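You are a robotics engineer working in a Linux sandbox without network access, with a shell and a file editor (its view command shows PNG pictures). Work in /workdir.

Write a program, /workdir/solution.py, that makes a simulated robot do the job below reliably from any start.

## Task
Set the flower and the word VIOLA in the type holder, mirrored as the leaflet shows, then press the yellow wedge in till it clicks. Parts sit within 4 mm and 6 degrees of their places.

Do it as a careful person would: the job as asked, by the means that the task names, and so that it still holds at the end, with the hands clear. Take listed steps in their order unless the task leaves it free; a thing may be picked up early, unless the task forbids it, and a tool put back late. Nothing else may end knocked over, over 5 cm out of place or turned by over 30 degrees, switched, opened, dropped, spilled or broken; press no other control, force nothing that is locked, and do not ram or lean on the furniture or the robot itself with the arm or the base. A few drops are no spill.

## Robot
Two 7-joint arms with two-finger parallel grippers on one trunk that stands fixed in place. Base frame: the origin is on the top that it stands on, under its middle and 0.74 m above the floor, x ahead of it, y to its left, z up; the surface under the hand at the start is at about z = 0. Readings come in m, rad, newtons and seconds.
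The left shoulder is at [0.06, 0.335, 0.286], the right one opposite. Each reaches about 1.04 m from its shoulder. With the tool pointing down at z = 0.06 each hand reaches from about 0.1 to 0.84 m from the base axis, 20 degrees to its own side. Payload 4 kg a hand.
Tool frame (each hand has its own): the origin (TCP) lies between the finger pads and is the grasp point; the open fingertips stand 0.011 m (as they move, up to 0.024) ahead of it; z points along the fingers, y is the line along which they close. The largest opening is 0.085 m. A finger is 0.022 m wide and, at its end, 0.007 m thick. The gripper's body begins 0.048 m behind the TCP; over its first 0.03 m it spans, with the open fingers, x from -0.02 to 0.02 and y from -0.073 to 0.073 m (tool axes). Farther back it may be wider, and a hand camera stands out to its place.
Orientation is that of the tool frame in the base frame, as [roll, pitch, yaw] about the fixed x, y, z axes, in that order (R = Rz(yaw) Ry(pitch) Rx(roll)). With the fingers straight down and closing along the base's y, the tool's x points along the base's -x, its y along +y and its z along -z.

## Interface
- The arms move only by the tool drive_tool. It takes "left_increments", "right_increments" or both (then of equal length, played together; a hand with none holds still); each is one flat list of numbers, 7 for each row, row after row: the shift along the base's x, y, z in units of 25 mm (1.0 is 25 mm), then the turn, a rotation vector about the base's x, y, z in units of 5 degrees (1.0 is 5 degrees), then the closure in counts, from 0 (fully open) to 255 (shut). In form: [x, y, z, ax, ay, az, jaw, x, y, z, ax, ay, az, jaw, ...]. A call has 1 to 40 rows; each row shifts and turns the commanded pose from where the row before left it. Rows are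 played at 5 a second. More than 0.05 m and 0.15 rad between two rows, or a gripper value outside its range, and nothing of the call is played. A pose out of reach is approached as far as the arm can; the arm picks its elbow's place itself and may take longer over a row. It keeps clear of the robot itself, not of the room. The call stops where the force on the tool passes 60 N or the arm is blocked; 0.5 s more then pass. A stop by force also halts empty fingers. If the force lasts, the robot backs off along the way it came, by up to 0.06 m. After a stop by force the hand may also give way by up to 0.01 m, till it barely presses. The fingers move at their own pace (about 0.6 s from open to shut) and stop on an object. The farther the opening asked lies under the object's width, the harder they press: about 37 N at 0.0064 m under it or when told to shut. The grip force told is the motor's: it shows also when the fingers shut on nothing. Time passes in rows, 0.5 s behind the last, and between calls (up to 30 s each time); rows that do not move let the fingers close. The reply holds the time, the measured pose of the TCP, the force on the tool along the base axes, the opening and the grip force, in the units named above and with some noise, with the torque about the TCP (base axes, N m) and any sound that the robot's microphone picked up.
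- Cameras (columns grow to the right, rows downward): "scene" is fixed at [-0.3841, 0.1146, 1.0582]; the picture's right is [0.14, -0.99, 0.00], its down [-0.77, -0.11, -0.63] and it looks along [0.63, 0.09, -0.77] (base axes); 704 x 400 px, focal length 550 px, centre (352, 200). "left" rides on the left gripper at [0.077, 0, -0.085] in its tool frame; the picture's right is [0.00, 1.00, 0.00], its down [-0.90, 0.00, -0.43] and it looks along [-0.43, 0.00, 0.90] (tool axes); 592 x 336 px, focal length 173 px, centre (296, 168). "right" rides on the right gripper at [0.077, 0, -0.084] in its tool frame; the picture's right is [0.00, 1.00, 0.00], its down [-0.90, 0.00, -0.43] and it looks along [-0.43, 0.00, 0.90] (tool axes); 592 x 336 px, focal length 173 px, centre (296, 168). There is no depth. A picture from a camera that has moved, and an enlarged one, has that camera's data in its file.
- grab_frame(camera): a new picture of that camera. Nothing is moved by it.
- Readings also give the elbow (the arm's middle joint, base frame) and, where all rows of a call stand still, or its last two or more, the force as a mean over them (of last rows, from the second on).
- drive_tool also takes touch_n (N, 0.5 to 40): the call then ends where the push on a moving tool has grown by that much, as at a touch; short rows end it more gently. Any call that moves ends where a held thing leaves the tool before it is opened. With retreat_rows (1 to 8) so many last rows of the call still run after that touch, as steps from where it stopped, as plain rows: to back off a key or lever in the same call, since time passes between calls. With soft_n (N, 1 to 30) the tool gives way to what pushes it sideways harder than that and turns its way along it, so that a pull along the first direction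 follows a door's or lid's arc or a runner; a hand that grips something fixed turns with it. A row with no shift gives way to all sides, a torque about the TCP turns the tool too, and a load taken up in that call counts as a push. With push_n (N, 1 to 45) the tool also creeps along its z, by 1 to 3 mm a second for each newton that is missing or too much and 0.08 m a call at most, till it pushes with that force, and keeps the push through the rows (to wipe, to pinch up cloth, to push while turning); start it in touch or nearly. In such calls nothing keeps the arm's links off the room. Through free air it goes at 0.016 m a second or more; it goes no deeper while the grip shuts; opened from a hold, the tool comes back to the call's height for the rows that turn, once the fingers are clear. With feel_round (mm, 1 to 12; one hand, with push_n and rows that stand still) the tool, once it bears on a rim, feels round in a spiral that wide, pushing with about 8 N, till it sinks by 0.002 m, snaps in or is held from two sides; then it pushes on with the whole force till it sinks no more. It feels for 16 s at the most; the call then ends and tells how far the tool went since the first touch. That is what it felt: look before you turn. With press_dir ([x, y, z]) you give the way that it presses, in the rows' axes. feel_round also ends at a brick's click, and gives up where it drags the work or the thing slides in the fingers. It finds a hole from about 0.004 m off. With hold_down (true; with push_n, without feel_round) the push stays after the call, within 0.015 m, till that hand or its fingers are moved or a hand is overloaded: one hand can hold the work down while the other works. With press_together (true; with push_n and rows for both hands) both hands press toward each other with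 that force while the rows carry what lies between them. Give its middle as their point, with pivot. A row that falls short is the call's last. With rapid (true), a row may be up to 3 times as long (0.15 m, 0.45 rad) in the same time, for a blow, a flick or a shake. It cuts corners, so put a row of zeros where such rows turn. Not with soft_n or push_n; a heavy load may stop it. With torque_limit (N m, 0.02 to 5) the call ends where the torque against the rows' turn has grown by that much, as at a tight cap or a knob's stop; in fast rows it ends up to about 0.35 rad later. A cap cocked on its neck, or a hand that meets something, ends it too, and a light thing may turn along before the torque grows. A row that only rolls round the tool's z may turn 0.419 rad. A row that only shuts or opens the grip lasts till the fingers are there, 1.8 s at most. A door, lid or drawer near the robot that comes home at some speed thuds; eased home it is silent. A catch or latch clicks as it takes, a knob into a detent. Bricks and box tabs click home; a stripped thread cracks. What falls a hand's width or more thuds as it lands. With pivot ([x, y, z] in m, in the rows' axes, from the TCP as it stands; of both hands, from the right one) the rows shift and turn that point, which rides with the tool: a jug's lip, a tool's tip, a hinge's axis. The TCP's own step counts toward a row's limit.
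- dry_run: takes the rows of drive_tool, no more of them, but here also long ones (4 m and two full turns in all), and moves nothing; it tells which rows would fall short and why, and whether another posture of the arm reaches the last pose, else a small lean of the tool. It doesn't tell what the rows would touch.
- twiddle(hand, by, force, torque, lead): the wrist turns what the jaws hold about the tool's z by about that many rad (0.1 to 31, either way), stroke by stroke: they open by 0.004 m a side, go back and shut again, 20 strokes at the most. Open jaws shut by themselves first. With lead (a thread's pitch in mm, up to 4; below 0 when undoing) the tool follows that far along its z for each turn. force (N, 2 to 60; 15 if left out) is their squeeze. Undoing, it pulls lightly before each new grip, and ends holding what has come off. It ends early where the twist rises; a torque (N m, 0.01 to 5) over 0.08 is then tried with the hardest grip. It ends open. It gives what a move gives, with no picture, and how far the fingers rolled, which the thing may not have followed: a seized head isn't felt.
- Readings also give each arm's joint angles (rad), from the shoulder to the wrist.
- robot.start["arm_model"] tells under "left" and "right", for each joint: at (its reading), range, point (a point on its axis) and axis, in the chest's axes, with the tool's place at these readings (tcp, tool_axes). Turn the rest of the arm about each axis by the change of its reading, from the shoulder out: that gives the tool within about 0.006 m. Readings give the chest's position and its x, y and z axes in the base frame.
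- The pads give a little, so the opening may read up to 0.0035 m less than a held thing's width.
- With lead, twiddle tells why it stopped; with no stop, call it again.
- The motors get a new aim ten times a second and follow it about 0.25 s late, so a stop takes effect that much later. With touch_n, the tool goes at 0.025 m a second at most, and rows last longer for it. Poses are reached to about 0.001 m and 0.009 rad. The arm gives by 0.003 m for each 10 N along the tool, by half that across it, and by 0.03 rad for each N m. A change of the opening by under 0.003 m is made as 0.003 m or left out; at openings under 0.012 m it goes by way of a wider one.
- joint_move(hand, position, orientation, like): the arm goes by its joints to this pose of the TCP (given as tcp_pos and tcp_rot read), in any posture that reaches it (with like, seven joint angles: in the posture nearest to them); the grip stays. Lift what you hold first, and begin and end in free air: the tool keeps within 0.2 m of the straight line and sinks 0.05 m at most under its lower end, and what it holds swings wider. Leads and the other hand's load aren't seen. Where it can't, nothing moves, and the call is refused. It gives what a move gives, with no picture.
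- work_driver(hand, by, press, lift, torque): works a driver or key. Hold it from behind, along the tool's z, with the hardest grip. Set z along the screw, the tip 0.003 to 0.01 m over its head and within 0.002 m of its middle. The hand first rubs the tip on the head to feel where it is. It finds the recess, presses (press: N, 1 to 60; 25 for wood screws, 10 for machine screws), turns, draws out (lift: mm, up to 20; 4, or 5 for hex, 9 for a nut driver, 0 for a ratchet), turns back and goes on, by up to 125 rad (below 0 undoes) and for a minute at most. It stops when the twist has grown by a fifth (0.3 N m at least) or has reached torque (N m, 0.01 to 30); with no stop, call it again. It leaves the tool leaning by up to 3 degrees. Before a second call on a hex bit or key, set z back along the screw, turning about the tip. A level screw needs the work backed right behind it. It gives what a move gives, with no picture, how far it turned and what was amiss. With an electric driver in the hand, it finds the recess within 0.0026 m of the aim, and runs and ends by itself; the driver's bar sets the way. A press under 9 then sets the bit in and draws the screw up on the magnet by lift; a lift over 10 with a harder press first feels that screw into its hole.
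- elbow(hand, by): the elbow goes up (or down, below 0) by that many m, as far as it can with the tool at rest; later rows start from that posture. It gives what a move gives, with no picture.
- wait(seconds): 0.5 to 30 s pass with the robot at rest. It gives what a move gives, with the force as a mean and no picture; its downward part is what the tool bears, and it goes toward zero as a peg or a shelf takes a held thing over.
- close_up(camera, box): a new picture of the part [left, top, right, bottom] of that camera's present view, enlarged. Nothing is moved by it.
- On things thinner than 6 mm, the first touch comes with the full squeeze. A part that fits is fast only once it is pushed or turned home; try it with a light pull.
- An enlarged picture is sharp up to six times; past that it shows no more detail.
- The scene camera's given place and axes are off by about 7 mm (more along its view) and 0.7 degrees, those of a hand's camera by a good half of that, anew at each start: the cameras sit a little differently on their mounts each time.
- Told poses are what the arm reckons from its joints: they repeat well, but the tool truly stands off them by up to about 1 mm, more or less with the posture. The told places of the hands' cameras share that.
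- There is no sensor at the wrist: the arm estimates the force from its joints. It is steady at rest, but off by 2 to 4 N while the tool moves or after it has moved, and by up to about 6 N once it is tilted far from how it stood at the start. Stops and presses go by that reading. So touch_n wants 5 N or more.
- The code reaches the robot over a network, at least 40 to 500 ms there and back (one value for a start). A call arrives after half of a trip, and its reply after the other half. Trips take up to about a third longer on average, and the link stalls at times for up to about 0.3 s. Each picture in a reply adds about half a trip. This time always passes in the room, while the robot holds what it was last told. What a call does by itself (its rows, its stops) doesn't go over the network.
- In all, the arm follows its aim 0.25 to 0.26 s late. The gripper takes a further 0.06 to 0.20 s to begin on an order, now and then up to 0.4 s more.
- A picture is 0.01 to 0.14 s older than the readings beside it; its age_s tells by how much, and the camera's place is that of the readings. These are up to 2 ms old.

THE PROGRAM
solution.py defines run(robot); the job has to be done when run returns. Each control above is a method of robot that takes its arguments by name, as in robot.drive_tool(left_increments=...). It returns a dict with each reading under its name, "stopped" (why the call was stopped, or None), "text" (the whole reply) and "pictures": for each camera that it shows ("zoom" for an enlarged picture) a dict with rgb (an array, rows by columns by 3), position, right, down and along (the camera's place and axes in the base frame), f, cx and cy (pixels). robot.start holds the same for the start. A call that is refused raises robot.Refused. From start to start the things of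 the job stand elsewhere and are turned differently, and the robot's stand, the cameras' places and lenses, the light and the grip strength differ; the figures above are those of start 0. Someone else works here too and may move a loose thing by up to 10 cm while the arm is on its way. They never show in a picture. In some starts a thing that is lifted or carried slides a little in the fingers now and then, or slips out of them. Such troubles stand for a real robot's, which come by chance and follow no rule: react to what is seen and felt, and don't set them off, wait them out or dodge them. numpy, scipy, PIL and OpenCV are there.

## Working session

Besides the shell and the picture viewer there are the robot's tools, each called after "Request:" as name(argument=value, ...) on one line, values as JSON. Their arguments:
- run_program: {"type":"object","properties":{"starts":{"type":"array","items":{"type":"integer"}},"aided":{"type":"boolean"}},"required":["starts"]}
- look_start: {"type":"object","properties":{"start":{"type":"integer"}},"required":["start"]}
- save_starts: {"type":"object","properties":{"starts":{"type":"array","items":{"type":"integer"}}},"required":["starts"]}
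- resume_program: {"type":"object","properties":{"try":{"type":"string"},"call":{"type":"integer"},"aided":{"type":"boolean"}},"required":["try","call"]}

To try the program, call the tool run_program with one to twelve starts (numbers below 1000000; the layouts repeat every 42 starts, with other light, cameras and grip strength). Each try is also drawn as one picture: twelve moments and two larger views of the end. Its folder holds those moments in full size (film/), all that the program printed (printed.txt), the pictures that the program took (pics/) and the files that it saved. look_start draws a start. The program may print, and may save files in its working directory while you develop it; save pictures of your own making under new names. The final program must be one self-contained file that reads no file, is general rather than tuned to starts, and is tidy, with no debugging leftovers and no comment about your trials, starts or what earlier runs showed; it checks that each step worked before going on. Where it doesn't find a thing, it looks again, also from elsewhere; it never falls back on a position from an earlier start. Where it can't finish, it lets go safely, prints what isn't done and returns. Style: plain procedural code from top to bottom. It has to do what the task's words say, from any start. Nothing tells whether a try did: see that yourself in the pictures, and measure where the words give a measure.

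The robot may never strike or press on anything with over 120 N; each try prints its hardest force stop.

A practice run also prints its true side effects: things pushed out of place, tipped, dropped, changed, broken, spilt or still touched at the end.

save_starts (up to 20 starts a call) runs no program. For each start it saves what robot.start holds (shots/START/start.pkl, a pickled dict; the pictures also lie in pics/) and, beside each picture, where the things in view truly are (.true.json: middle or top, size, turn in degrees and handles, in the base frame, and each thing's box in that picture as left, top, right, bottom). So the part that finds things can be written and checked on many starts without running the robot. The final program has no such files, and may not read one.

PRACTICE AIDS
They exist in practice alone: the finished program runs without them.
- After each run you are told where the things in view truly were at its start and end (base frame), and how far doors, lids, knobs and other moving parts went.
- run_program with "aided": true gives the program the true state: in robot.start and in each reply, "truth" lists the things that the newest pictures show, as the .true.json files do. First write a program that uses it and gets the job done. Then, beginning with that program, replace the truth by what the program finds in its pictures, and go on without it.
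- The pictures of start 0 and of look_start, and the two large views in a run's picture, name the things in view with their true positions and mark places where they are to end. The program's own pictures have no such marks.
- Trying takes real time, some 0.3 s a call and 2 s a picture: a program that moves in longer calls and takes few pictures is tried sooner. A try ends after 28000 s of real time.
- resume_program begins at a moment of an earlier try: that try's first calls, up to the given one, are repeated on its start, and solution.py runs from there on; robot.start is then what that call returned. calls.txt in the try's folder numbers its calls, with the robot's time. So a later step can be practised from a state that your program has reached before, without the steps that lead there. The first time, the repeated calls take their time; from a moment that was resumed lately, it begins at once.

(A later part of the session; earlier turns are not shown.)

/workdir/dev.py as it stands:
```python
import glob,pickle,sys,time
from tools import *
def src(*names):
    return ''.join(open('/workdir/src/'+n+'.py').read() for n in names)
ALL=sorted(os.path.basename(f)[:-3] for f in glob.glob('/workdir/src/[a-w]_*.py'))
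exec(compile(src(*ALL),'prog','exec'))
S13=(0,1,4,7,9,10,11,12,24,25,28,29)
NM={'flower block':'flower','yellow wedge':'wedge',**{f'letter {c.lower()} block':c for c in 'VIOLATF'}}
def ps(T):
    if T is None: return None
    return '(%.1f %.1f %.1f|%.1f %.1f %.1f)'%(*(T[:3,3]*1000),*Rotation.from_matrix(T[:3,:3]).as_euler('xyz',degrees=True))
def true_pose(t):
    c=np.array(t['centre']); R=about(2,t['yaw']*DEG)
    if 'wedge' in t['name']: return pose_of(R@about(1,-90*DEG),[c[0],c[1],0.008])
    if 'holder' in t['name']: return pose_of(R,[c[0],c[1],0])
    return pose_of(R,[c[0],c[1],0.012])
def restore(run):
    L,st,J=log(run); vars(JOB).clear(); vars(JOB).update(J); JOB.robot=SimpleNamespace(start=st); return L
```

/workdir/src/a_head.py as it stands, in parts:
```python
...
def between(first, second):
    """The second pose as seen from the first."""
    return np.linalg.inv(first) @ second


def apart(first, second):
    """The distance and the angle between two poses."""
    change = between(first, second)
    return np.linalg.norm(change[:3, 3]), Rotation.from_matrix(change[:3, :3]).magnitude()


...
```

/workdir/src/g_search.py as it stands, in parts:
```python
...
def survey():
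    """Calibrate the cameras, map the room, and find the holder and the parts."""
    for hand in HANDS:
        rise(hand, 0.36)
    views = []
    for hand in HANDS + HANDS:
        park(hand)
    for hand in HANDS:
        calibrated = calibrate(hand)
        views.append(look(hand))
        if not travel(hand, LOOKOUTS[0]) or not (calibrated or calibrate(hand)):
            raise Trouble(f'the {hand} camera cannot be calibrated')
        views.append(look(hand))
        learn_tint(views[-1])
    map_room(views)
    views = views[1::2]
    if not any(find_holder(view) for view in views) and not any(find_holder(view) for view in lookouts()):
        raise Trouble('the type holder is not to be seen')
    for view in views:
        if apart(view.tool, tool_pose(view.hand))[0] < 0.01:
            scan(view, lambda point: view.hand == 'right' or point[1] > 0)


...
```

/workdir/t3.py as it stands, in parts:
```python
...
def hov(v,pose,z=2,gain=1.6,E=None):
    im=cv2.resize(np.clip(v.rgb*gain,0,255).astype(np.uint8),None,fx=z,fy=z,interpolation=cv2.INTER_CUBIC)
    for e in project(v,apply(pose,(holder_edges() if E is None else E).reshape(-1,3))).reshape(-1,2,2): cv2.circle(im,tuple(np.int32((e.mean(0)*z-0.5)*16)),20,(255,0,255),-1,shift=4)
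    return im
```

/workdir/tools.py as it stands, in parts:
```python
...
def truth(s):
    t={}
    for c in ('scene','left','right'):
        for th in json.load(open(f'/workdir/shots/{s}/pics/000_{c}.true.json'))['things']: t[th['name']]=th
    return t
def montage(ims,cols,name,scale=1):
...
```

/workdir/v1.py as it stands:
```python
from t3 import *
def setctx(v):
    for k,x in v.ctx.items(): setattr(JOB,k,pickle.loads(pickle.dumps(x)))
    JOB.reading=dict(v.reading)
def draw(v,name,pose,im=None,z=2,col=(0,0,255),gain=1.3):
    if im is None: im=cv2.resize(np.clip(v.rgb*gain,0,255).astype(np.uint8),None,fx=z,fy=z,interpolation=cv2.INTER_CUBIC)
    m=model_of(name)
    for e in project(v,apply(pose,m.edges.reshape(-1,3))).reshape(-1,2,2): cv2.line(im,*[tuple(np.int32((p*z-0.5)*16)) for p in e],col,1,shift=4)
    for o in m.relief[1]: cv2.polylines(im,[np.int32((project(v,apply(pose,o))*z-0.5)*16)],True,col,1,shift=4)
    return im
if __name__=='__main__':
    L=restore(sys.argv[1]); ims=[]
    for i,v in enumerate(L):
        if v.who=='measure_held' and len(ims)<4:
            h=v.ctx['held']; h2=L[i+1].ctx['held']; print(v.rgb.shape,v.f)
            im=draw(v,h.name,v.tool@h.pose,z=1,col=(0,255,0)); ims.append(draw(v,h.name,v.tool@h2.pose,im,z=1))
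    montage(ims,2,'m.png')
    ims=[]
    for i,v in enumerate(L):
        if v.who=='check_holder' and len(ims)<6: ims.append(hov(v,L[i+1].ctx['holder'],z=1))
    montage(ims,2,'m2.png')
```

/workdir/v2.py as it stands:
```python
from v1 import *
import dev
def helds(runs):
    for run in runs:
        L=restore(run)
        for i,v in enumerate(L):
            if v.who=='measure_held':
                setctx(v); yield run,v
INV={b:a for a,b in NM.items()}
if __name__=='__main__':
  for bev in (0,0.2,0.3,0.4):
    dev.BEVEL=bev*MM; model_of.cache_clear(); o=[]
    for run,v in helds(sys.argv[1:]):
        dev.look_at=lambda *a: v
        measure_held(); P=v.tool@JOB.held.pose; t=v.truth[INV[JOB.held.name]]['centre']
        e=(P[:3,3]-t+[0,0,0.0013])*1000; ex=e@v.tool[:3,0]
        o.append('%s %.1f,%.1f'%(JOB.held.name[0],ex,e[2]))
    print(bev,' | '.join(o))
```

```bash
cd /workdir; cat > lg.sh <<'E'
#!/bin/bash
# compact log: lg.sh run from to
awk -v a=${2:-0} -v b=${3:-99999} '$1+0>=a && $1+0<=b' /workdir/runs/$1/out.txt | grep -v -e 'route 1' -e set_jaws -e "look (" -e '> search' -e recognise | sed -e 's/np\.//g; s/float32//g; s/float64//g; s/'"'"'//g; s/True_/True/' | grep -v -E 'drive.*, , \{\}\)' | cut -c1-${W:-200}
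E
chmod +x lg.sh; for r in 015_start0 015_start7; do echo $r; ./lg.sh $r | grep -E 'plan|seat|measure_set|lower|Trouble|TEXT|DQ|False|>' | cut -c1-110; done
```

```text
015_start0
  21.8 identify [465.0, 165.0] False True [(O, (464.9 165.6 11.8|-0.0 -0.0 -119.3), 0.82, TE(3.9 -0.4|0.7) z13
  21.8 identify [420.0, 233.0] False True [(flower, (419.3 233.4 11.8|0.0 -0.0 175.7), 0.87, TE(3.3 -0.6|0.7) 
  21.8 identify [367.0, 162.0] False True [(V, (366.3 162.3 11.8|-0.0 0.0 54.6), 0.78, TE(3.3 -0.7|-0.4) z13.0
  21.8 identify [440.0, 398.0] False True [(T, (439.1 397.5 11.8|-0.0 0.0 -130.0), 0.82, )]
  21.8 identify [214.0, 56.0] False True [(A, (213.8 56.0 11.8|0.0 -0.0 -107.8), 0.79, TE(3.8 -1.0|0.2) z13.0)
  21.8 identify [290.0, 95.0] False True [(I, (290.2 95.4 11.8|-0.0 0.0 30.4), 0.74, TE(4.2 -0.6|0.4) z13.0)]
  21.8 identify [188.0, 265.0] False True [(L, (188.1 265.2 11.8|0.0 -0.0 11.8), 0.71, TE(3.1 -0.8|-1.2) z13.0
  21.8 identify [145.0, 99.0] False True [(F, (144.4 99.3 11.8|0.0 -0.0 -141.4), 0.77, )]
  21.8 identify [-251.0, -168.0] True False []
  21.8 identify [-312.0, -92.0] False False []
  21.8 plan (flower, right, sets, 28, 0, 0, (419.3 233.4 11.8|0.0 -0.0 175.7), (273.9 191.4 28.0|0.0 0.0 -131.
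  38.9 identify [417.0, 234.0] False True [(flower, (417.2 233.7 11.8|-0.0 -0.0 174.9), 0.88, TE(1.2 -0.3|-0.1
  45.4 take (flower, True) 
  53.7 lower -1.4 
  60.1 seat True 
  60.1 measure_set (flower, True, [0.82, 0.9, (-0.6 0.6 2.0|0.1 -0.6 0.0)], TE(1.2 1.1|0.5) z29.0) 
  60.1 plan (V, right, sets, 28, 0, 0, (366.3 162.3 11.8|-0.0 0.0 54.6), (285.6 209.2 28.0|0.0 0.0 -131.5), 1.
  62.3 identify [363.0, 164.0] False True [(V, (363.6 163.8 11.8|0.0 0.0 54.1), 0.84, TE(0.6 0.8|-0.9) z13.0)]
  70.4 take (V, False) 
  70.4 plan (V, right, sets, 28, 0, 0, (363.6 163.8 11.8|0.0 0.0 54.1), (285.6 209.2 28.0|0.0 0.0 -131.5), 1.2
  70.4 identify [320.0, 142.0] False True [(V, (317.2 139.7 11.8|0.0 0.0 48.6), 0.81, TE(1.2 1.7|-1.4) z13.0)]
  70.4 take (V, False) 
  70.4 plan (V, right, sets, 28, 0, 0, (317.2 139.7 11.8|0.0 0.0 48.6), (285.6 209.2 28.0|0.0 0.0 -131.5), 1.3
  73.3 identify [316.0, 139.0] False True [(V, (315.9 139.3 11.8|-0.0 0.0 49.3), 0.81, TE(-0.1 1.3|-0.7) z13.0
  73.3 identify [287.0, 99.0] False True [(I, (287.0 97.6 11.8|-0.0 0.0 29.0), 0.96, TE(1.0 1.6|-1.0) z13.0)]
  94.8 lower 2.5 
 100.7 seat True 
 100.7 measure_set (V, True, [0.69, 0.87, (-2.1 0.5 1.2|-0.1 1.0 0.9)], TE(-1.1 -1.2|-0.6) z29.0) 
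 100.7 plan (I, right, sets, 28, 0, 0, (287.0 97.6 11.8|0.0 -0.0 -151.0), (294.1 218.9 28.0|0.0 0.0 -131.4), 1
 103.2 identify [286.0, 96.0] False True [(I, (285.4 95.4 11.8|0.0 -0.0 28.7), 0.83, TE(-0.6 -0.6|-1.3) z13.0)
 117.7 lower 0.6 
 124.1 seat True 
 124.1 measure_set (I, True, [0.67, 0.85, (-2.0 -0.4 0.4|-0.1 0.6 0.2)], TE(-0.5 -0.2|0.3) z29.0) 
 124.1 plan (O, right, sets, 28, 0, 0, (464.9 165.6 11.8|-0.0 -0.0 -119.3), (306.1 231.1 28.0|0.0 0.0 -131.9),
 132.6 identify [462.0, 167.0] False True [(O, (461.6 166.8 11.8|0.0 0.0 60.1), 0.82, TE(0.6 0.8|0.1) z13.0)]
 141.1 seat False 
 141.1 > put_aside ()
 149.9 lower -1.5 
 161.8 plan (O, right, sets, 28, 0, 0, (250.0 350.0 11.8|0.0 0.0 -120.0), (310.1 232.5 28.0|0.0 0.0 -131.7), 1
 172.2 identify [250.0, 351.0] False True [(O, (250.2 351.3 11.8|-0.0 0.0 59.4), 0.82, TE(0.2 1.3|-0.6) z13.0)
 181.6 seat False 
 181.6 > put_aside ()
 190.4 lower -2.0 
 201.8 plan (O, right, sets, 28, 0, 0, (250.0 350.0 11.8|0.0 0.0 -120.0), (310.5 232.8 28.0|0.0 0.0 -131.7), 1
 212.1 identify [251.0, 352.0] False True [(O, (251.5 352.4 11.8|-0.0 -0.0 -119.8), 0.85, TE(0.5 1.4|0.2) z13.
 226.7 lower 2.5 
 233.3 seat True 
 233.3 measure_set (O, True, [0.71, 0.86, (-1.1 -0.6 1.5|-0.1 -0.6 -0.0)], TE(1.3 1.9|0.4) z29.0) 
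 233.3 plan (L, right, sets, 28, 0, 0, (188.1 265.2 11.8|0.0 -0.0 11.8), (322.3 248.7 28.0|0.0 0.0 -131.5), 2.
 237.4 identify [186.0, 267.0] False True [(L, (185.9 266.9 11.8|0.0 -0.0 12.1), 0.83, TE(0.9 0.9|-0.9) z13.0)
 261.8 lower 0.2 
 268.2 seat True 
 268.2 measure_set (L, True, [0.5, 0.85, (-0.6 -0.4 0.5|0.1 0.0 0.3)], TE(-0.3 -0.7|-0.6) z29.0) 
 268.2 plan (A, right, sets, 28, 0, 0, (213.8 56.0 11.8|0.0 -0.0 -107.8), (333.5 260.9 28.0|0.0 0.0 -131.9), 1
 271.9 identify [210.0, 56.0] False True [(A, (209.6 55.8 11.8|-0.0 0.0 -107.9), 0.86, TE(-0.4 -1.2|0.1) z13.0
 288.1 lower -1.2 
 293.8 seat True 
 293.8 measure_set (A, True, [0.67, 0.86, (-1.2 -0.4 1.2|0.1 0.8 0.1)], TE(-0.8 -1.1|-0.3) z29.0) 
 293.8 plan (wedge, left, STAGE, 28, -40, 50, (376.2 420.1 7.8|-68.0 -90.0 0.0), (350.0 500.0 14.8|0.0 0.0 120
 317.7 travel (l, False, [-1.38, 0.79, -0.3, 1.93, -0.56, 1.06, 2.6], (368.9 432.8 106.9|-179.9 40.1 113.3)) 
 317.7 set_down False 
 317.7 > put_aside ()
 324.2 lower -0.2 
 326.7 plan (wedge, left, STAGE, 28, -40, 50, (400.0 500.0 7.8|-60.0 -90.0 0.0), (400.0 500.0 14.8|0.0 0.0 120
 337.4 travel (l, False, [-1.27, 0.82, -0.29, 1.86, -0.62, 1.06, 2.54], (394.2 509.8 106.3|180.0 40.0 121.2)) 
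 337.4 set_down False 
 337.4 > put_aside ()
 343.4 lower -0.1 
 345.8 plan (wedge, left, STAGE, 28, -40, 50, (400.0 500.0 7.8|-60.0 -90.0 0.0), (400.0 500.0 14.8|0.0 0.0 -90
 368.8 lower 2.0 
 371.2 plan (wedge, left, sets, 28, 0, 0, (400.0 500.0 14.8|0.0 0.0 -90.0), (345.8 275.1 31.0|0.0 0.0 -132.3),
 381.5    TEXT drive_tool [stopped in row 5 (left hand): the held thing left the tool; the commanded pose is n
 383.2 take (wedge, False_) 
 383.2 plan (wedge, left, STAGE, 16, 0, 0, (401.2 497.2 13.7|90.0 0.0 -89.0), (450.0 500.0 13.8|90.0 0.0 -120.
 392.9 take (wedge, False) 
 392.9 plan (wedge, left, sets, 28, 0, 0, (398.9 499.8 14.8|-0.0 0.0 -88.9), (345.8 275.1 31.0|0.0 0.0 -132.3)
 408.4 seat False 
 408.4 > put_aside ()
 415.7 lower 9.7 
 417.2 set_down False 
 417.2    TEXT joint_move [stopped (left hand): the held thing left the tool; the commanded pose is now the me
 418.9 travel (l, False, [-1.18, 0.53, -0.87, 2.12, -2.54, -0.76, -1.65], (346.6 492.0 114.7|179.8 -1.0 -93.2)
 418.9 set_down False 
 418.9 plan (wedge, left, sets, 28, 0, 0, (339.2 471.3 14.8|0.0 -0.0 -97.6), (345.2 274.5 31.0|0.0 0.0 -131.5)
 428.6    TEXT joint_move [heard: thud, stopped (left hand): the held thing left the tool; the commanded pose 
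 428.6    DQ [-0.23  0.01  0.08 -0.02  0.    0.02  0.04]
 430.3 travel (l, False, [-0.62, 0.45, -1.04, 2.23, -2.56, -0.76, -1.66], (361.1 367.9 124.6|180.0 0.3 -115.7)
 430.3 seat False 
 430.3 plan (wedge, left, STAGE, 28, 0, 0, (345.1 356.3 7.8|69.4 -90.0 0.0), (400.0 500.0 7.8|90.0 -90.0 0.0),
 449.0 lower 3.0 
 451.5 plan (wedge, left, STAGE, 28, -40, 50, (400.0 500.0 7.8|90.0 -90.0 0.0), (400.0 500.0 14.8|0.0 0.0 -90.
 466.7 travel (l, False, [0.48, 0.71, 0.32, 2.19, -2.13, -0.78, 0.44], (400.0 491.0 106.2|180.0 40.0 -88.6)) 
 466.7 set_down False 
 466.7 > put_aside ()
 471.7 lower 3.9 
 474.0 plan (wedge, left, STAGE, 28, -40, 50, (400.0 500.0 7.8|90.0 -90.0 0.0), (400.0 500.0 14.8|0.0 0.0 -60.
 486.4 travel (l, False, [0.29, 0.83, 0.28, 1.78, -2.59, -1.14, 0.62], (400.5 487.9 106.6|179.9 39.9 -89.7)) 
 486.4 set_down False 
 486.4 > put_aside ()
 491.4 lower 2.8 
 494.0 plan (wedge, left, STAGE, 28, -40, 50, (400.0 500.0 7.8|90.0 -90.0 0.0), (400.0 500.0 14.8|0.0 0.0 -30.
 506.0    TEXT joint_move [stopped (left hand): the held thing left the tool; the commanded pose is now the me
 506.0    DQ [-0.38 -0.2  -0.16  0.13 -0.2   0.27 -0.22]
 513.9 travel (l, False, [-0.08, 0.95, 0.0, 1.41, -2.7, -1.56, 0.41], (420.0 510.2 106.7|-179.9 -24.9 -179.7))
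 513.9 set_down False 
 513.9 plan (wedge, left, STAGE, 28, 50, -40, (328.7 507.2 7.8|179.4 -90.0 0.0), (350.0 500.0 14.8|0.0 0.0 30.
 542.3 lower -2.1 
 544.7 plan (wedge, left, sets, 28, 0, 0, (350.0 500.0 14.8|0.0 0.0 -150.0), (345.2 274.5 31.0|0.0 0.0 -131.5)
 558.5 seat False 
 558.5 > put_aside ()
 565.3 lower 19.2 
 566.9 set_down False 
 572.4 lower 19.2 
 574.0 set_down False 
 580.7 lower 18.8 
 582.2 set_down False 
 589.5 lower 19.0 
 591.1 set_down False 
 597.8 lower 18.8 
 599.4 set_down False 
 605.4 lower 18.8 
 606.9 set_down False 
 606.9 > let_go ()
 606.9 > put_aside ()
 614.0 lower 18.9 
 615.6 set_down False 
 622.1 lower 19.3 
 623.5 set_down False 
 623.5    TEXT joint_move [heard: thud, stopped (left hand): the held thing left the tool; the commanded pose 
 625.8 travel (l, False, [0.84, 0.77, -0.61, 1.52, -2.65, -1.01, 1.04], (252.2 -145.1 116.1|180.0 -0.3 30.0)) 
 625.8 set_down False 
015_start7
  24.3 identify [442.0, 80.0] False True [(V, (441.2 79.8 11.8|0.0 -0.0 -114.6), 0.84, TE(3.2 -0.2|0.4) z13.0)
  24.3 identify [352.0, 127.0] False True [(O, (352.1 126.9 11.8|0.0 0.0 -175.1), 0.8, TE(3.1 0.9|-1.1) z13.0)
  24.3 identify [441.0, 398.0] False True [(T, (440.1 398.0 11.8|-0.0 0.0 -129.9), 0.84, )]
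  24.3 identify [301.0, 249.0] False True [(flower, (300.6 248.6 11.8|0.0 0.0 68.4), 0.84, TE(2.6 0.6|-0.6) z1
  24.3 identify [202.0, 124.0] False True [(A, (201.2 123.5 11.8|-0.0 0.0 10.6), 0.8, TE(3.2 1.5|-0.4) z13.0)]
  24.3 identify [416.0, 221.0] False True [(I, (415.7 220.9 11.8|-0.0 -0.0 15.2), 0.81, TE(2.7 0.9|0.2) z13.0)
  24.3 identify [305.0, 321.0] False True [(L, (305.8 321.1 11.8|-0.0 0.0 86.7), 0.78, TE(2.8 0.1|0.7) z13.0)]
  24.3 identify [144.0, 102.0] False True [(F, (143.6 102.0 11.8|0.0 -0.0 -141.5), 0.8, )]
  24.3 identify [257.0, 395.0] True False []
  24.3 plan (flower, left, sets, 28, 20, 20, (300.6 248.6 11.8|0.0 0.0 68.4), (261.8 465.4 28.0|-0.0 0.0 51.3)
  45.7 identify [297.0, 244.0] False True [(flower, (296.5 246.4 11.8|0.0 0.0 69.4), 0.91, TE(-1.5 -1.6|0.4) z
  53.1 take (flower, True) 
  55.9 seat False 
  55.9 > put_aside ()
  64.1 lower 2.5 
  74.7 plan (flower, left, sets, 28, -10, -10, (350.0 400.0 11.8|0.0 0.0 60.0), (261.8 465.2 28.0|-0.0 0.0 51.
  80.8 identify [351.0, 403.0] False True [(flower, (351.0 402.7 11.8|0.0 0.0 59.4), 0.9, TE(0.0 1.7|-0.6) z13
  88.5 take (flower, True) 
  96.1 lower -0.1 
 102.5 seat True 
 102.5 measure_set (flower, True, [0.91, 0.86, (0.9 0.3 1.8|0.2 0.2 -0.2)], TE(1.2 1.8|0.2) z29.0) 
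 102.5 plan (V, left, sets, 28, 20, 20, (441.2 79.8 11.8|0.0 -0.0 -114.6), (245.5 449.1 28.0|-0.0 0.0 51.4), 2
 109.9 identify [439.0, 81.0] False True [(A, (439.1 81.6 11.8|0.0 -0.0 65.3), 0.77, TE(241.1 -40.4|54.3) z13.
 109.9 take (V, False) 
 109.9 identify [202.0, 128.0] False True [(A, (198.7 124.7 11.8|0.0 0.0 10.1), 0.79, TE(0.7 2.7|-0.9) z13.0)]
 120.2 identify [441.0, 79.0] False True [(V, (440.6 79.5 11.8|0.0 -0.0 -114.7), 0.82, TE(2.6 -0.5|0.3) z13.0)
 120.2 plan (V, left, sets, 28, -20, -20, (440.6 79.5 11.8|0.0 -0.0 -114.7), (245.5 449.1 28.0|-0.0 0.0 51.4),
 125.4 identify [437.0, 78.0] False True [(A, (437.4 78.8 11.8|0.0 -0.0 65.5), 0.79, TE(239.4 -43.2|54.5) z13.
 125.4 take (V, False) 
 125.4 identify [203.0, 120.0] False True [(A, (197.5 122.4 11.7|0.0 0.0 9.3), 0.94, TE(-0.5 0.4|-1.7) z13.0)]
 132.1 identify [441.0, 79.0] False True [(V, (441.0 79.1 11.8|0.0 -0.0 -114.7), 0.81, TE(3.0 -0.9|0.3) z13.0)
 132.1 plan (V, left, sets, 28, -20, -20, (441.0 79.1 11.8|0.0 -0.0 -114.7), (245.5 449.1 28.0|-0.0 0.0 51.4),
 137.2 identify [437.0, 78.0] False True [(A, (437.4 78.7 11.8|-0.0 -0.0 65.4), 0.79, TE(239.4 -43.3|54.4) z13
 137.2 take (V, False) 
 137.2 identify [204.0, 120.0] False True [(A, (197.4 122.3 11.7|0.0 0.0 9.9), 0.94, TE(-0.6 0.3|-1.1) z13.0)]
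 144.0 identify [441.0, 80.0] False True [(V, (440.9 80.0 11.8|0.0 -0.0 -114.6), 0.82, TE(2.9 -0.0|0.4) z13.0)
 144.0 plan (V, left, sets, 28, -20, -20, (440.9 80.0 11.8|0.0 -0.0 -114.6), (245.5 449.1 28.0|-0.0 0.0 51.4),
 149.2 identify [437.0, 78.0] False True [(A, (437.4 78.8 11.8|0.0 -0.0 65.2), 0.79, TE(239.4 -43.2|54.2) z13.
 149.2 take (V, False) 
 149.2 identify [203.0, 120.0] False True [(V, (197.4 122.5 11.7|0.0 -0.0 -170.4), 0.94, TE(-240.6 42.5|-55.4)
 149.2 plan (V, right, STAGE, 21, 0, 0, (197.4 122.5 11.7|0.0 -0.0 -170.4), (300.0 50.0 11.8|0.0 0.0 -150.0), 
 165.2 identify [198.0, 124.0] False True [(A, (198.3 124.0 11.8|-0.0 0.0 9.3), 0.89, TE(0.3 2.0|-1.7) z13.0)]
 165.2 identify [140.0, 102.0] False True [(F, (140.2 102.3 11.8|0.0 -0.0 -141.1), 0.9, TE(0.2 2.3|-0.1) z13.0
 165.2 take (V, False) 
 165.2 identify [438.0, 81.0] False True [(A, (438.5 80.8 11.8|-0.0 -0.0 66.2), 0.71, TE(240.5 -41.2|55.2) z13
 175.3 identify [201.0, 124.0] False True [(A, (200.9 123.4 11.8|-0.0 0.0 10.6), 0.79, TE(2.9 1.4|-0.4) z13.0)
 178.2 travel (r, False, [0.0, -0.1, 0.0, 1.35, 0.0, 1.9, 0.0], (341.4 -328.6 618.2|-179.9 -31.1 0.0)) 
 191.8 identify [440.0, 82.0] False True [(V, (439.8 80.9 11.8|0.0 -0.0 -114.6), 0.8, TE(1.8 0.9|0.4) z13.0)]
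 191.8 plan (V, left, sets, 28, -20, -20, (439.8 80.9 11.8|0.0 -0.0 -114.6), (245.5 449.1 28.0|-0.0 0.0 51.4),
 198.1 identify [437.0, 78.0] False True [(V, (437.6 78.7 11.8|-0.0 0.0 -116.0), 0.87, TE(-0.4 -1.3|-1.0) z13.
 208.2    TEXT joint_move [heard: thud, stopped (left hand): the held thing left the tool; the commanded pose 
 208.2    DQ [ 0.64  0.13 -0.   -0.21  0.21  0.01  0.47]
 209.6 travel (l, False, [-0.68, 0.35, 0.0, 2.18, -0.09, 0.96, -0.15], (373.6 372.9 122.4|179.3 16.2 -20.9)) 
 209.6 seat False 
 209.6 identify [481.0, 381.0] False True [(V, (481.9 379.5 11.8|-0.0 -0.0 53.4), 0.89, TE(-0.1 0.5|-0.6) z13.
 209.6 plan (V, left, STAGE, 21, 0, 0, (481.9 379.5 11.8|-0.0 -0.0 53.4), (450.0 300.0 11.8|0.0 0.0 60.0), 0.6
 216.5 identify [483.0, 378.0] False True [(V, (483.0 378.4 11.8|0.0 0.0 53.4), 0.87, TE(1.0 -0.6|-0.6) z13.0)
 216.5 identify [441.0, 394.0] False True [(T, (437.6 396.5 11.8|-0.0 0.0 -128.4), 0.83, TE(0.6 -0.5|2.6) z13.
 231.8 lower 3.8 
 234.6 plan (V, left, sets, 28, 20, 20, (450.0 300.0 11.8|0.0 0.0 60.0), (245.5 449.1 28.0|-0.0 0.0 51.4), 1.8
 241.8 identify [447.0, 301.0] False True [(A, (447.0 300.3 11.8|-0.0 0.0 -120.0), 0.78, TE(249.0 178.3|49.0) 
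 241.8 take (V, False) 
 250.7 identify [201.0, 123.0] False True [(A, (200.8 123.4 11.8|-0.0 0.0 10.5), 0.79, TE(2.8 1.4|-0.5) z13.0)
 253.4 travel (r, False, [0.0, -0.1, 0.0, 1.35, 0.0, 1.9, 0.0], (341.2 -328.6 618.0|179.8 -31.1 0.0)) 
 256.3 identify [451.0, 299.0] False True [(V, (450.1 299.8 11.8|0.0 -0.0 61.4), 0.86, TE(2.1 -1.2|1.4) z13.0)
 256.3 plan (V, left, sets, 28, 20, 20, (450.1 299.8 11.8|0.0 -0.0 61.4), (245.5 449.1 28.0|-0.0 0.0 51.4), 2.
 266.0 identify [447.0, 301.0] False True [(A, (447.0 300.4 11.8|-0.0 0.0 -120.0), 0.77, TE(249.0 178.4|49.0) 
 266.0 take (V, False) 
 274.7 identify [201.0, 123.0] False True [(A, (200.9 123.1 11.8|-0.0 0.0 10.7), 0.78, TE(2.9 1.1|-0.3) z13.0)
 277.4 travel (r, False, [0.0, -0.1, 0.0, 1.35, 0.0, 1.9, 0.0], (341.2 -328.6 618.0|179.8 -31.1 0.0)) 
 280.4 identify [451.0, 300.0] False True [(V, (450.6 299.9 11.8|0.0 -0.0 61.5), 0.86, TE(2.6 -1.1|1.5) z13.0)
 280.4 plan (V, left, sets, 28, 20, 20, (450.6 299.9 11.8|0.0 -0.0 61.5), (245.5 449.1 28.0|-0.0 0.0 51.4), 2.
 290.1 identify [447.0, 301.0] False True [(A, (446.8 300.1 11.8|0.0 0.0 -119.8), 0.78, TE(248.8 178.1|49.2) z
 290.1 take (V, False) 
 299.3 identify [202.0, 123.0] False True [(A, (201.0 123.3 11.8|-0.0 0.0 10.4), 0.78, TE(3.0 1.3|-0.6) z13.0)
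 302.0 travel (r, False, [0.0, -0.1, 0.0, 1.35, 0.0, 1.9, 0.0], (341.2 -328.6 618.0|179.8 -31.1 0.0)) 
 305.0 identify [451.0, 299.0] False True [(V, (450.2 299.4 11.8|0.0 -0.0 61.4), 0.84, TE(2.2 -1.6|1.4) z13.0)
 305.0 plan (V, left, sets, 28, 20, 20, (450.2 299.4 11.8|0.0 -0.0 61.4), (245.5 449.1 28.0|-0.0 0.0 51.4), 2.
 314.5 identify [447.0, 301.0] False True [(A, (446.8 300.2 11.8|-0.0 0.0 -120.0), 0.77, TE(248.8 178.2|49.0) 
 314.5 take (V, False) 
 323.5 identify [201.0, 123.0] False True [(A, (201.0 122.9 11.8|-0.0 0.0 11.1), 0.78, TE(3.0 0.9|0.1) z13.0)]
 326.3 travel (r, False, [0.0, -0.1, 0.0, 1.35, 0.0, 1.9, 0.0], (341.2 -328.6 618.0|179.8 -31.1 0.0)) 
 329.1 identify [451.0, 300.0] False True [(V, (450.0 300.1 11.8|0.0 -0.0 61.2), 0.86, TE(2.0 -0.9|1.2) z13.0)
 329.1 plan (V, left, sets, 28, 20, 20, (450.0 300.1 11.8|0.0 -0.0 61.2), (245.5 449.1 28.0|-0.0 0.0 51.4), 2.
 338.5 identify [447.0, 300.0] False True [(A, (446.9 300.0 11.8|-0.0 0.0 -120.1), 0.78, TE(248.9 178.0|48.9) 
 338.5 take (V, False) 
 347.3 identify [202.0, 123.0] False True [(A, (201.1 123.3 11.8|-0.0 0.0 10.7), 0.8, TE(3.1 1.3|-0.3) z13.0)]
 349.9 travel (r, False, [0.0, -0.1, 0.0, 1.35, 0.0, 1.9, 0.0], (341.2 -328.6 618.0|179.8 -31.1 0.0)) 
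 352.7 identify [451.0, 300.0] False True [(V, (450.5 300.1 11.8|0.0 -0.0 61.1), 0.86, TE(2.5 -0.9|1.1) z13.0)
 352.7 plan (V, left, sets, 28, 20, 20, (450.5 300.1 11.8|0.0 -0.0 61.1), (245.5 449.1 28.0|-0.0 0.0 51.4), 2.
 362.1 identify [447.0, 300.0] False True [(A, (446.9 299.9 11.8|-0.0 0.0 -120.0), 0.78, TE(248.9 177.9|49.0) 
 362.1 take (V, False) 
 370.9 identify [201.0, 123.0] False True [(A, (201.0 123.3 11.8|-0.0 0.0 10.5), 0.79, TE(3.0 1.3|-0.5) z13.0)
 373.5 travel (r, False, [0.0, -0.1, 0.0, 1.35, 0.0, 1.9, 0.0], (341.2 -328.6 618.0|179.8 -31.1 0.0)) 
 376.3 identify [451.0, 299.0] False True [(V, (450.0 299.9 11.8|0.0 -0.0 61.0), 0.86, TE(2.0 -1.1|1.0) z13.0)
 376.3 plan (V, left, sets, 28, 20, 20, (450.0 299.9 11.8|0.0 -0.0 61.0), (245.5 449.1 28.0|-0.0 0.0 51.4), 2.
 385.8 identify [447.0, 301.0] False True [(A, (446.8 300.2 11.8|-0.0 0.0 -120.1), 0.77, TE(248.8 178.2|48.9) 
 385.8 take (V, False) 
 385.8 > let_go ()
```

```bash
cd /workdir && W=170 ./lg.sh 015_start0 141 142 | tail -6;  W=170 ./lg.sh 015_start7 55 56; echo; W=190 ./lg.sh 015_start0 293.9 431 | grep -v -e '^ *[0-9.]* travel (., True' -e 'seat' -e set_down
```

```text
 141.1 travel (r, True, [1.15, 0.87, -0.0, 1.08, 0.0, 1.19, -0.32], (306.5 231.3 132.7|-180.0 -0.3 48.2)) 
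 141.1 measure_held ([0.95, 0.88, (-0.1 0.0 -2.4|0.1 5.6 -0.1)], TE(0.4 1.2|0.3) z110.0) 
 141.1 fit_holder ((0.0), [0.55, 0.0], (308.3 233.4 0.0|0.0 0.0 -131.6), TE(0.3 -0.6|0.4) z14.0) 
 141.1 seat False 
 141.1 > put_aside ()
 141.1 travel (l, True, [0.0, -0.3, 0.0, 1.2, 0.0, 1.7, 0.0], (341.1 328.9 618.1|180.0 -30.9 0.0)) 
  55.9 travel (l, True, [-1.05, 0.44, -0.48, 2.08, 0.11, 1.0, 2.75], (266.7 471.9 134.5|179.7 -20.0 -128.6)) 
  55.9 measure_held ([0.67, 0.9, (0.6 -0.1 0.1|0.6 -0.3 0.2)], TE(-0.7 -1.7|0.3) z110.0) 
  55.9 fit_holder ((0.0), [0.78, 0.0], (221.4 419.6 0.0|-0.0 0.0 50.8), TE(-1.6 -1.4|-0.2) z14.0) 
  55.9 seat False 
  55.9 > put_aside ()
  55.9 travel (r, True, [0.0, -0.3, 0.0, 1.2, 0.0, 1.7, 0.0], (341.7 -328.7 618.2|-179.9 -31.1 0.1)) 

 299.1 route 2 
 311.4 identify [370.0, 430.0] True True [(wedge, (373.1 422.1 7.8|-66.7 -90.0 0.0), 0.95, TE(-0.9 1.1|0.3) z8.0)]
 315.3 drive (l, z26.8, err, [-0.1, -0.3, 0.1], F, [-0.9, 0.7, -1.5], gap, 0.0375, , {touch_n: 7}) 
 317.7 take (wedge, True) 
 317.7 REFUSED joint_move it found no way there; nothing moved
 317.7 travel (l, False, [-1.38, 0.79, -0.3, 1.93, -0.56, 1.06, 2.6], (368.9 432.8 106.9|-179.9 40.1 113.3)) 
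 317.7 > put_aside ()
 319.1 measure_held ([0.73, 0.77, (-0.3 -0.5 0.1|-1.4 0.9 0.3)], TE(-1.6 1.2|14.8) z88.0) 
 324.2 drive (l, z18.0, err, [0.0, 0.5, 8.8], F, [-0.9, -0.1, 0.3], gap, 0.0279, STOP, {touch_n: 6}) 
 324.2 lower -0.2 
 326.7 plan (wedge, left, STAGE, 28, -40, 50, (400.0 500.0 7.8|-60.0 -90.0 0.0), (400.0 500.0 14.8|0.0 0.0 120.0), 3.2) cpu 3.3
 330.8 identify [396.0, 508.0] True True [(wedge, (400.4 500.4 7.8|-58.8 -90.0 0.0), 0.94, TE(-1.6 1.4|0.2) z8.0)]
 334.6 drive (l, z26.8, err, [0.2, 0.5, -0.1], F, [-1.2, -0.7, -0.8], gap, 0.0369, , {touch_n: 7}) 
 337.4 take (wedge, True) 
 337.4 REFUSED joint_move it found no way there; nothing moved
 337.4 travel (l, False, [-1.27, 0.82, -0.29, 1.86, -0.62, 1.06, 2.54], (394.2 509.8 106.3|180.0 40.0 121.2)) 
 337.4 > put_aside ()
 338.3 measure_held ([0.73, 0.77, (-0.2 -0.3 0.7|-1.5 0.7 0.5)], TE(-1.6 0.6|34.6) z88.0) 
 343.4 drive (l, z17.5, err, [-0.0, 0.5, 8.9], F, [-0.3, 0.4, -0.9], gap, 0.0279, STOP, {touch_n: 6}) 
 343.4 lower -0.1 
 345.8 plan (wedge, left, STAGE, 28, -40, 50, (400.0 500.0 7.8|-60.0 -90.0 0.0), (400.0 500.0 14.8|0.0 0.0 -90.0), 3.4) cpu 2.5
 349.1 identify [396.0, 508.0] True True [(wedge, (400.2 500.5 7.8|-58.5 -90.0 0.0), 0.95, TE(-1.8 1.5|0.5) z8.0)]
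 352.9 drive (l, z26.8, err, [0.5, -0.1, 0.4], F, [-0.1, 0.7, -1.1], gap, 0.0369, , {touch_n: 7}) 
 355.7 take (wedge, True) 
 355.7 route 2 
 363.9 measure_held ([0.73, 0.77, (-0.2 0.0 -0.3|-0.5 0.4 0.2)], TE(0.4 0.4|0.0) z93.0) 
 368.8 drive (l, z17.2, err, [0.5, 0.1, 11.0], F, [0.0, 0.3, 0.1], gap, 0.0279, STOP, {touch_n: 6}) 
 368.8 lower 2.0 
 371.2 plan (wedge, left, sets, 28, 0, 0, (400.0 500.0 14.8|0.0 0.0 -90.0), (345.8 275.1 31.0|0.0 0.0 -132.3), 1.3) 
 371.2 route 2 
 376.5 identify [401.0, 499.0] True True [(wedge, (401.0 501.6 14.8|-0.0 -0.0 90.3), 0.97, TE(1.0 1.6|0.3) z15.0)]
 380.3 drive (l, z35.8, err, [0.4, -0.2, -0.4], F, [-0.2, 0.4, -1.1], gap, 0.0369, , {touch_n: 7}) 
 381.5    TEXT drive_tool [stopped in row 5 (left hand): the held thing left the tool; the commanded pose is now the measured one]
 383.2 drive (l, z115.8, err, [-0.5, -0.6, -0.1], F, [0.1, -0.6, -1.1], gap, 0.0, STOP, {}) 
 383.2 take (wedge, False_) 
 383.2 identify [401.0, 496.0] True True [(wedge, (401.2 497.2 13.7|90.0 0.0 -89.0), 0.95, TE(1.2 -1.8|-47.1) z15.0)]
 383.2 plan (wedge, left, STAGE, 16, 0, 0, (401.2 497.2 13.7|90.0 0.0 -89.0), (450.0 500.0 13.8|90.0 0.0 -120.0), 0.8) cpu 2.4
 392.9 identify [401.0, 500.0] True True [(wedge, (398.9 499.8 14.8|0.0 -0.0 91.1), 0.97, TE(-1.1 -0.2|1.1) z15.0)]
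 392.9 take (wedge, False) 
 392.9 plan (wedge, left, sets, 28, 0, 0, (398.9 499.8 14.8|-0.0 0.0 -88.9), (345.8 275.1 31.0|0.0 0.0 -132.3), 1.1) 
 400.0 identify [400.0, 501.0] True True [(wedge, (400.4 498.1 14.8|-0.0 0.0 91.1), 0.98, TE(0.4 -1.9|1.1) z15.0)]
 403.7 drive (l, z35.8, err, [0.6, -0.4, -0.5], F, [-0.4, 0.0, -1.1], gap, 0.0369, , {touch_n: 7}) 
 406.6 take (wedge, True) 
 408.4 measure_held ([0.85, 0.79, (6.0 0.7 9.1|-0.1 0.4 0.0)], TE(-5.3 -5.9|-0.0) z112.0) 
 408.4 fit_holder ((48.0), [0.64, 48.0], (306.6 230.9 0.0|0.0 0.0 -131.5), TE(-1.4 -3.1|0.5) z14.0) 
 408.4 > put_aside ()
 411.3 measure_held ([0.85, 0.8, (-0.2 0.0 0.0|0.2 3.3 -0.2)], TE(-2.4 -6.7|0.3) z95.0) 
 415.7 drive (l, z16.4, err, [-0.8, 0.0, 18.7], F, [-0.3, 0.1, 1.0], gap, 0.0279, STOP, {touch_n: 6}) 
 415.7 lower 9.7 
 417.2    TEXT joint_move [stopped (left hand): the held thing left the tool; the commanded pose is now the measured one]
 418.9 travel (l, False, [-1.18, 0.53, -0.87, 2.12, -2.54, -0.76, -1.65], (346.6 492.0 114.7|179.8 -1.0 -93.2)) 
 418.9 identify [338.0, 474.0] True True [(wedge, (339.2 471.3 14.8|-0.0 0.0 82.4), 0.96, TE(0.2 -1.7|1.4) z15.0)]
 418.9 plan (wedge, left, sets, 28, 0, 0, (339.2 471.3 14.8|0.0 -0.0 -97.6), (345.2 274.5 31.0|0.0 0.0 -131.5), 1.0) 
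 422.2 identify [339.0, 474.0] True True [(wedge, (339.0 471.5 14.8|-0.0 0.0 82.4), 0.97, TE(-0.0 -1.5|1.4) z15.0)]
 426.1 drive (l, z35.8, err, [0.1, -0.3, -0.6], F, [-0.3, -0.6, 0.1], gap, 0.0369, , {touch_n: 7}) 
 428.6 take (wedge, True) 
 428.6    TEXT joint_move [heard: thud, stopped (left hand): the held thing left the tool; the commanded pose is now the measured one]
 428.6    DQ [-0.23  0.01  0.08 -0.02  0.    0.02  0.04]
 430.3 travel (l, False, [-0.62, 0.45, -1.04, 2.23, -2.56, -0.76, -1.66], (361.1 367.9 124.6|180.0 0.3 -115.7)) 
 430.3 identify [344.0, 354.0] True True [(wedge, (345.1 356.3 7.8|69.4 -90.0 0.0), 0.93, TE(0.1 -2.7|0.4) z8.0)]
 430.3 plan (wedge, left, STAGE, 28, 0, 0, (345.1 356.3 7.8|69.4 -90.0 0.0), (400.0 500.0 7.8|90.0 -90.0 0.0), 1.1) cpu 2.1
```

```bash
cd /workdir && cat > v5.py <<'E'
from v1 import *
L=restore(sys.argv[1]); a,b=map(float,sys.argv[2:4]); ims=[]
who=sys.argv[4].split(',') if len(sys.argv)>4 else None
for i,v in enumerate(L[:-1]):
    if a<=v.t<=b and (who is None or v.who in who):
        c=L[i+1].ctx; im=np.clip(v.rgb*1.3,0,255).astype(np.uint8)
        if v.who=='measure_held':
            im=draw(v,v.ctx['held'].name,v.tool@v.ctx['held'].pose,z=1,col=(0,255,0))
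            if c['held'] is not None: im=draw(v,c['held'].name,v.tool@c['held'].pose,im,z=1)
        elif v.who in('check_holder','find_holder','inspect'): im=hov(v,c['holder'],z=1)
        else:
            for n,p in c['places'].items():
                if between(v.pose,p)[2,3]>0.04: im=draw(v,n,p,im,z=1)
        cv2.putText(im,'%s %s %.0f'%(v.name,v.who,v.t),(3,16),0,0.6,(255,255,0),2); ims.append(im)
print(len(ims)); montage(ims[:12],3,'m.png',0.75)
E
python v5.py 015_start0 294 430 look_again,measure_held
```

```text
12
```

View /workdir/m.png

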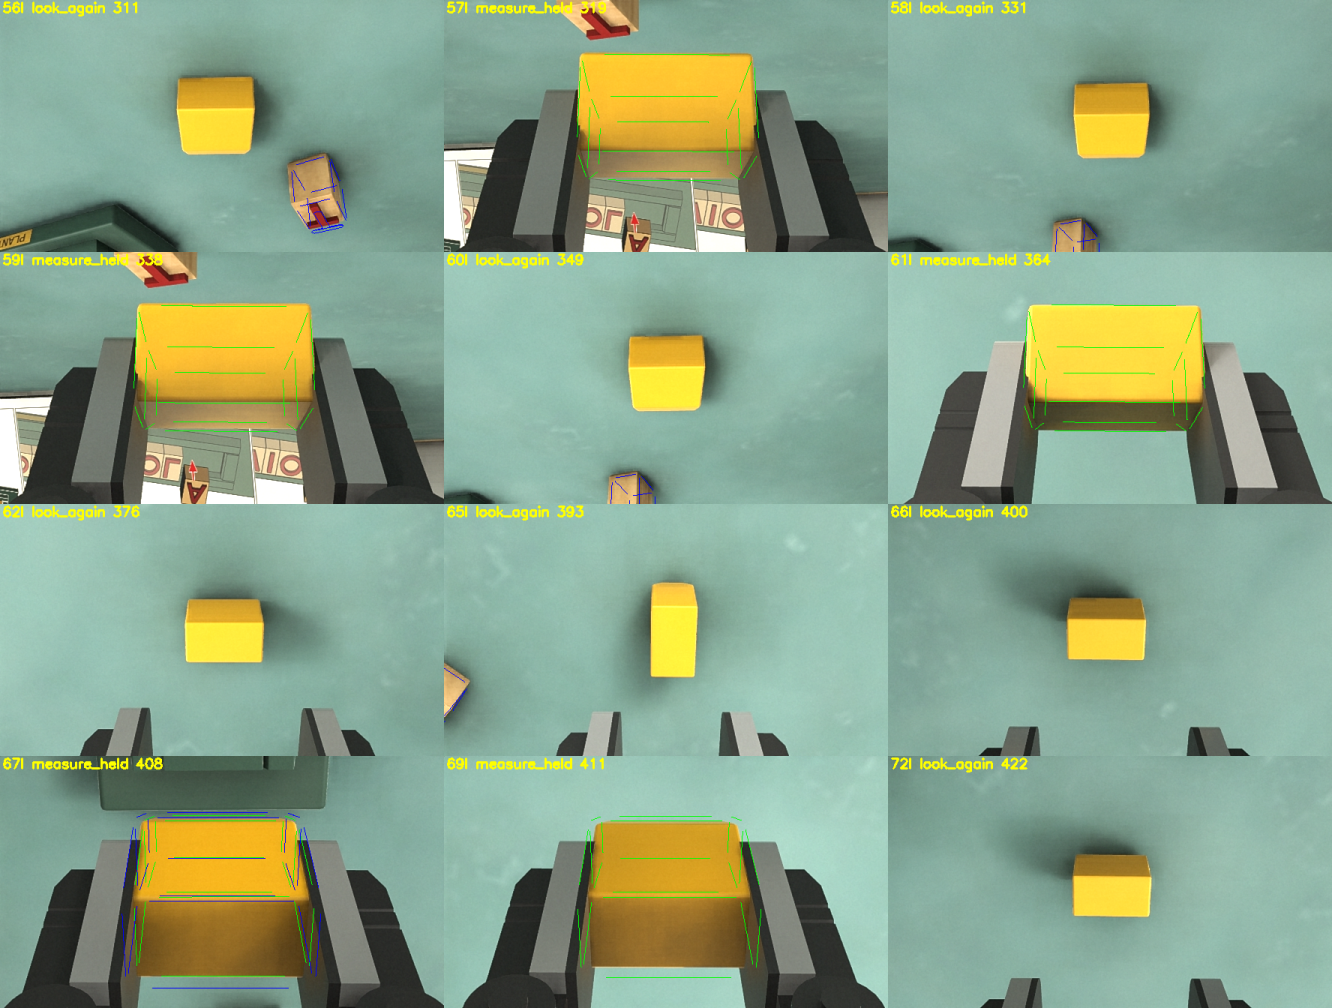

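```bash
cd /workdir && cat > v6.py <<'E'
from v2 import *
ims=[]; last=None
for run,v in helds(sys.argv[1:]):
    h=v.ctx['held']
    nominal=np.linalg.inv(h.grip.pose); d=apart(nominal,h.pose)
    if d[0]>0.0016: continue   # first look after a pick only
    t=v.truth[INV[h.name]]['centre']; e=(np.array(t)-[0,0,0.0013*(h.name!='wedge')]-(v.tool@h.pose)[:3,3])*1000
    im=draw(v,h.name,v.tool@h.pose,z=1,col=(0,255,0))[:,140:452].copy()
    cv2.putText(im,'%s %.0f dz%.1f dx%.1f'%(run[2:3]+run[9:],v.t,e[2],e@v.tool[:3,0]),(3,18),0,0.65,(255,255,255),2); ims.append(im)
print(len(ims)); montage(ims,7,'m.png',0.68)
E
python v6.py 014_start0 015_start0 015_start7; grep -B3 REFUSED runs/015_start0/out.txt | grep -c . ; grep -E "travel \('l|REFUSED" runs/015_start0/out.txt | sed -n '14,40p' | cut -c1-140
```

```text
32
19
 141.1 travel ('l', True, [0.0, -0.3, 0.0, 1.2, 0.0, 1.7, 0.0], '(341.1 328.9 618.1|180.0 -30.9 0.0)') 
 161.8 travel ('l', True, [0.0, -0.1, 0.0, 1.35, 0.0, 1.9, 0.0], '(313.1 329.0 494.2|-180.0 0.5 -0.1)') 
 164.3 travel ('l', True, [0.0, -0.3, 0.0, 1.2, 0.0, 1.7, 0.0], '(341.3 329.4 618.6|-179.7 -31.0 -0.2)') 
 179.1 travel ('l', True, [0.0, -0.3, 0.0, 1.2, 0.0, 1.7, 0.0], '(341.0 329.3 617.9|-179.7 -31.0 -0.2)') 
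 181.6 travel ('l', True, [0.0, -0.3, 0.0, 1.2, 0.0, 1.7, 0.0], '(341.0 329.3 617.9|-179.7 -31.0 -0.2)') 
 201.8 travel ('l', True, [0.0, -0.1, 0.0, 1.35, 0.0, 1.9, 0.0], '(313.4 329.4 493.5|-179.8 0.6 -0.2)') 
 204.2 travel ('l', True, [0.0, -0.3, 0.0, 1.2, 0.0, 1.7, 0.0], '(341.7 329.2 618.1|179.8 -31.0 0.0)') 
 218.9 travel ('l', True, [0.0, -0.3, 0.0, 1.2, 0.0, 1.7, 0.0], '(341.6 329.2 618.0|179.9 -31.0 0.0)') 
 233.3 travel ('l', True, [0.0, -0.3, 0.0, 1.2, 0.0, 1.7, 0.0], '(341.6 329.2 618.0|179.9 -31.0 0.0)') 
 244.2 travel ('l', True, [0.0, -0.3, 0.0, 1.2, 0.0, 1.7, 0.0], '(341.6 329.2 618.0|179.9 -31.0 0.0)') 
 268.2 travel ('l', True, [0.0, -0.3, 0.0, 1.2, 0.0, 1.7, 0.0], '(341.6 329.2 618.0|179.9 -31.0 0.0)') 
 278.5 travel ('l', True, [0.0, -0.3, 0.0, 1.2, 0.0, 1.7, 0.0], '(341.6 329.2 618.0|179.9 -31.0 0.0)') 
 311.4 travel ('l', True, [-0.88, 0.61, 0.0, 2.11, -0.76, 0.96, -0.46], '(372.1 430.9 106.6|-179.9 40.2 112.2)') 
 317.7 REFUSED joint_move it found no way there; nothing moved
 317.7 travel ('l', False, [-1.38, 0.79, -0.3, 1.93, -0.56, 1.06, 2.6], '(368.9 432.8 106.9|-179.9 40.1 113.3)') 
 319.1 travel ('l', True, [-0.98, 0.67, 0.0, 1.93, -0.74, 1.03, -0.56], '(394.3 509.8 106.5|179.9 40.1 120.1)') 
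 330.8 travel ('l', True, [-0.98, 0.67, 0.0, 1.93, -0.74, 1.03, -0.56], '(394.1 509.6 106.9|-179.9 40.2 120.2)') 
 337.4 REFUSED joint_move it found no way there; nothing moved
 337.4 travel ('l', False, [-1.27, 0.82, -0.29, 1.86, -0.62, 1.06, 2.54], '(394.2 509.8 106.3|180.0 40.0 121.2)') 
 338.3 travel ('l', True, [-0.98, 0.67, 0.0, 1.93, -0.74, 1.03, -0.56], '(394.4 509.2 106.6|179.9 40.1 119.9)') 
 349.1 travel ('l', True, [-0.98, 0.67, 0.0, 1.93, -0.74, 1.03, -0.56], '(394.0 509.9 106.5|180.0 40.0 120.2)') 
 363.9 travel ('l', True, [0.25, 0.7, 0.0, 2.19, -2.01, -0.96, 0.31], '(399.6 480.8 106.0|179.7 -50.1 90.2)') 
 376.5 travel ('l', True, [-1.03, 0.58, -0.79, 1.98, -2.57, -0.81, 1.48], '(400.3 503.8 115.3|-179.8 0.0 89.9)') 
 392.9 travel ('l', True, [-1.01, 0.59, -0.78, 1.99, -2.56, -0.79, -0.13], '(401.4 497.2 111.2|179.8 0.0 -179.0)') 
 400.0 travel ('l', True, [-1.03, 0.58, -0.79, 1.99, -2.57, -0.81, -1.68], '(398.9 504.0 116.2|179.9 0.1 -89.1)') 
 408.4 travel ('l', True, [-0.62, 0.45, -1.04, 2.22, -2.56, -0.76, -1.64], '(347.9 278.3 132.4|-179.9 0.1 -132.4)') 
 411.3 travel ('l', True, [-1.14, 0.44, -1.08, 2.36, -2.49, -0.67, -1.48], '(302.0 403.5 115.6|179.9 0.2 -119.9)') 
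```

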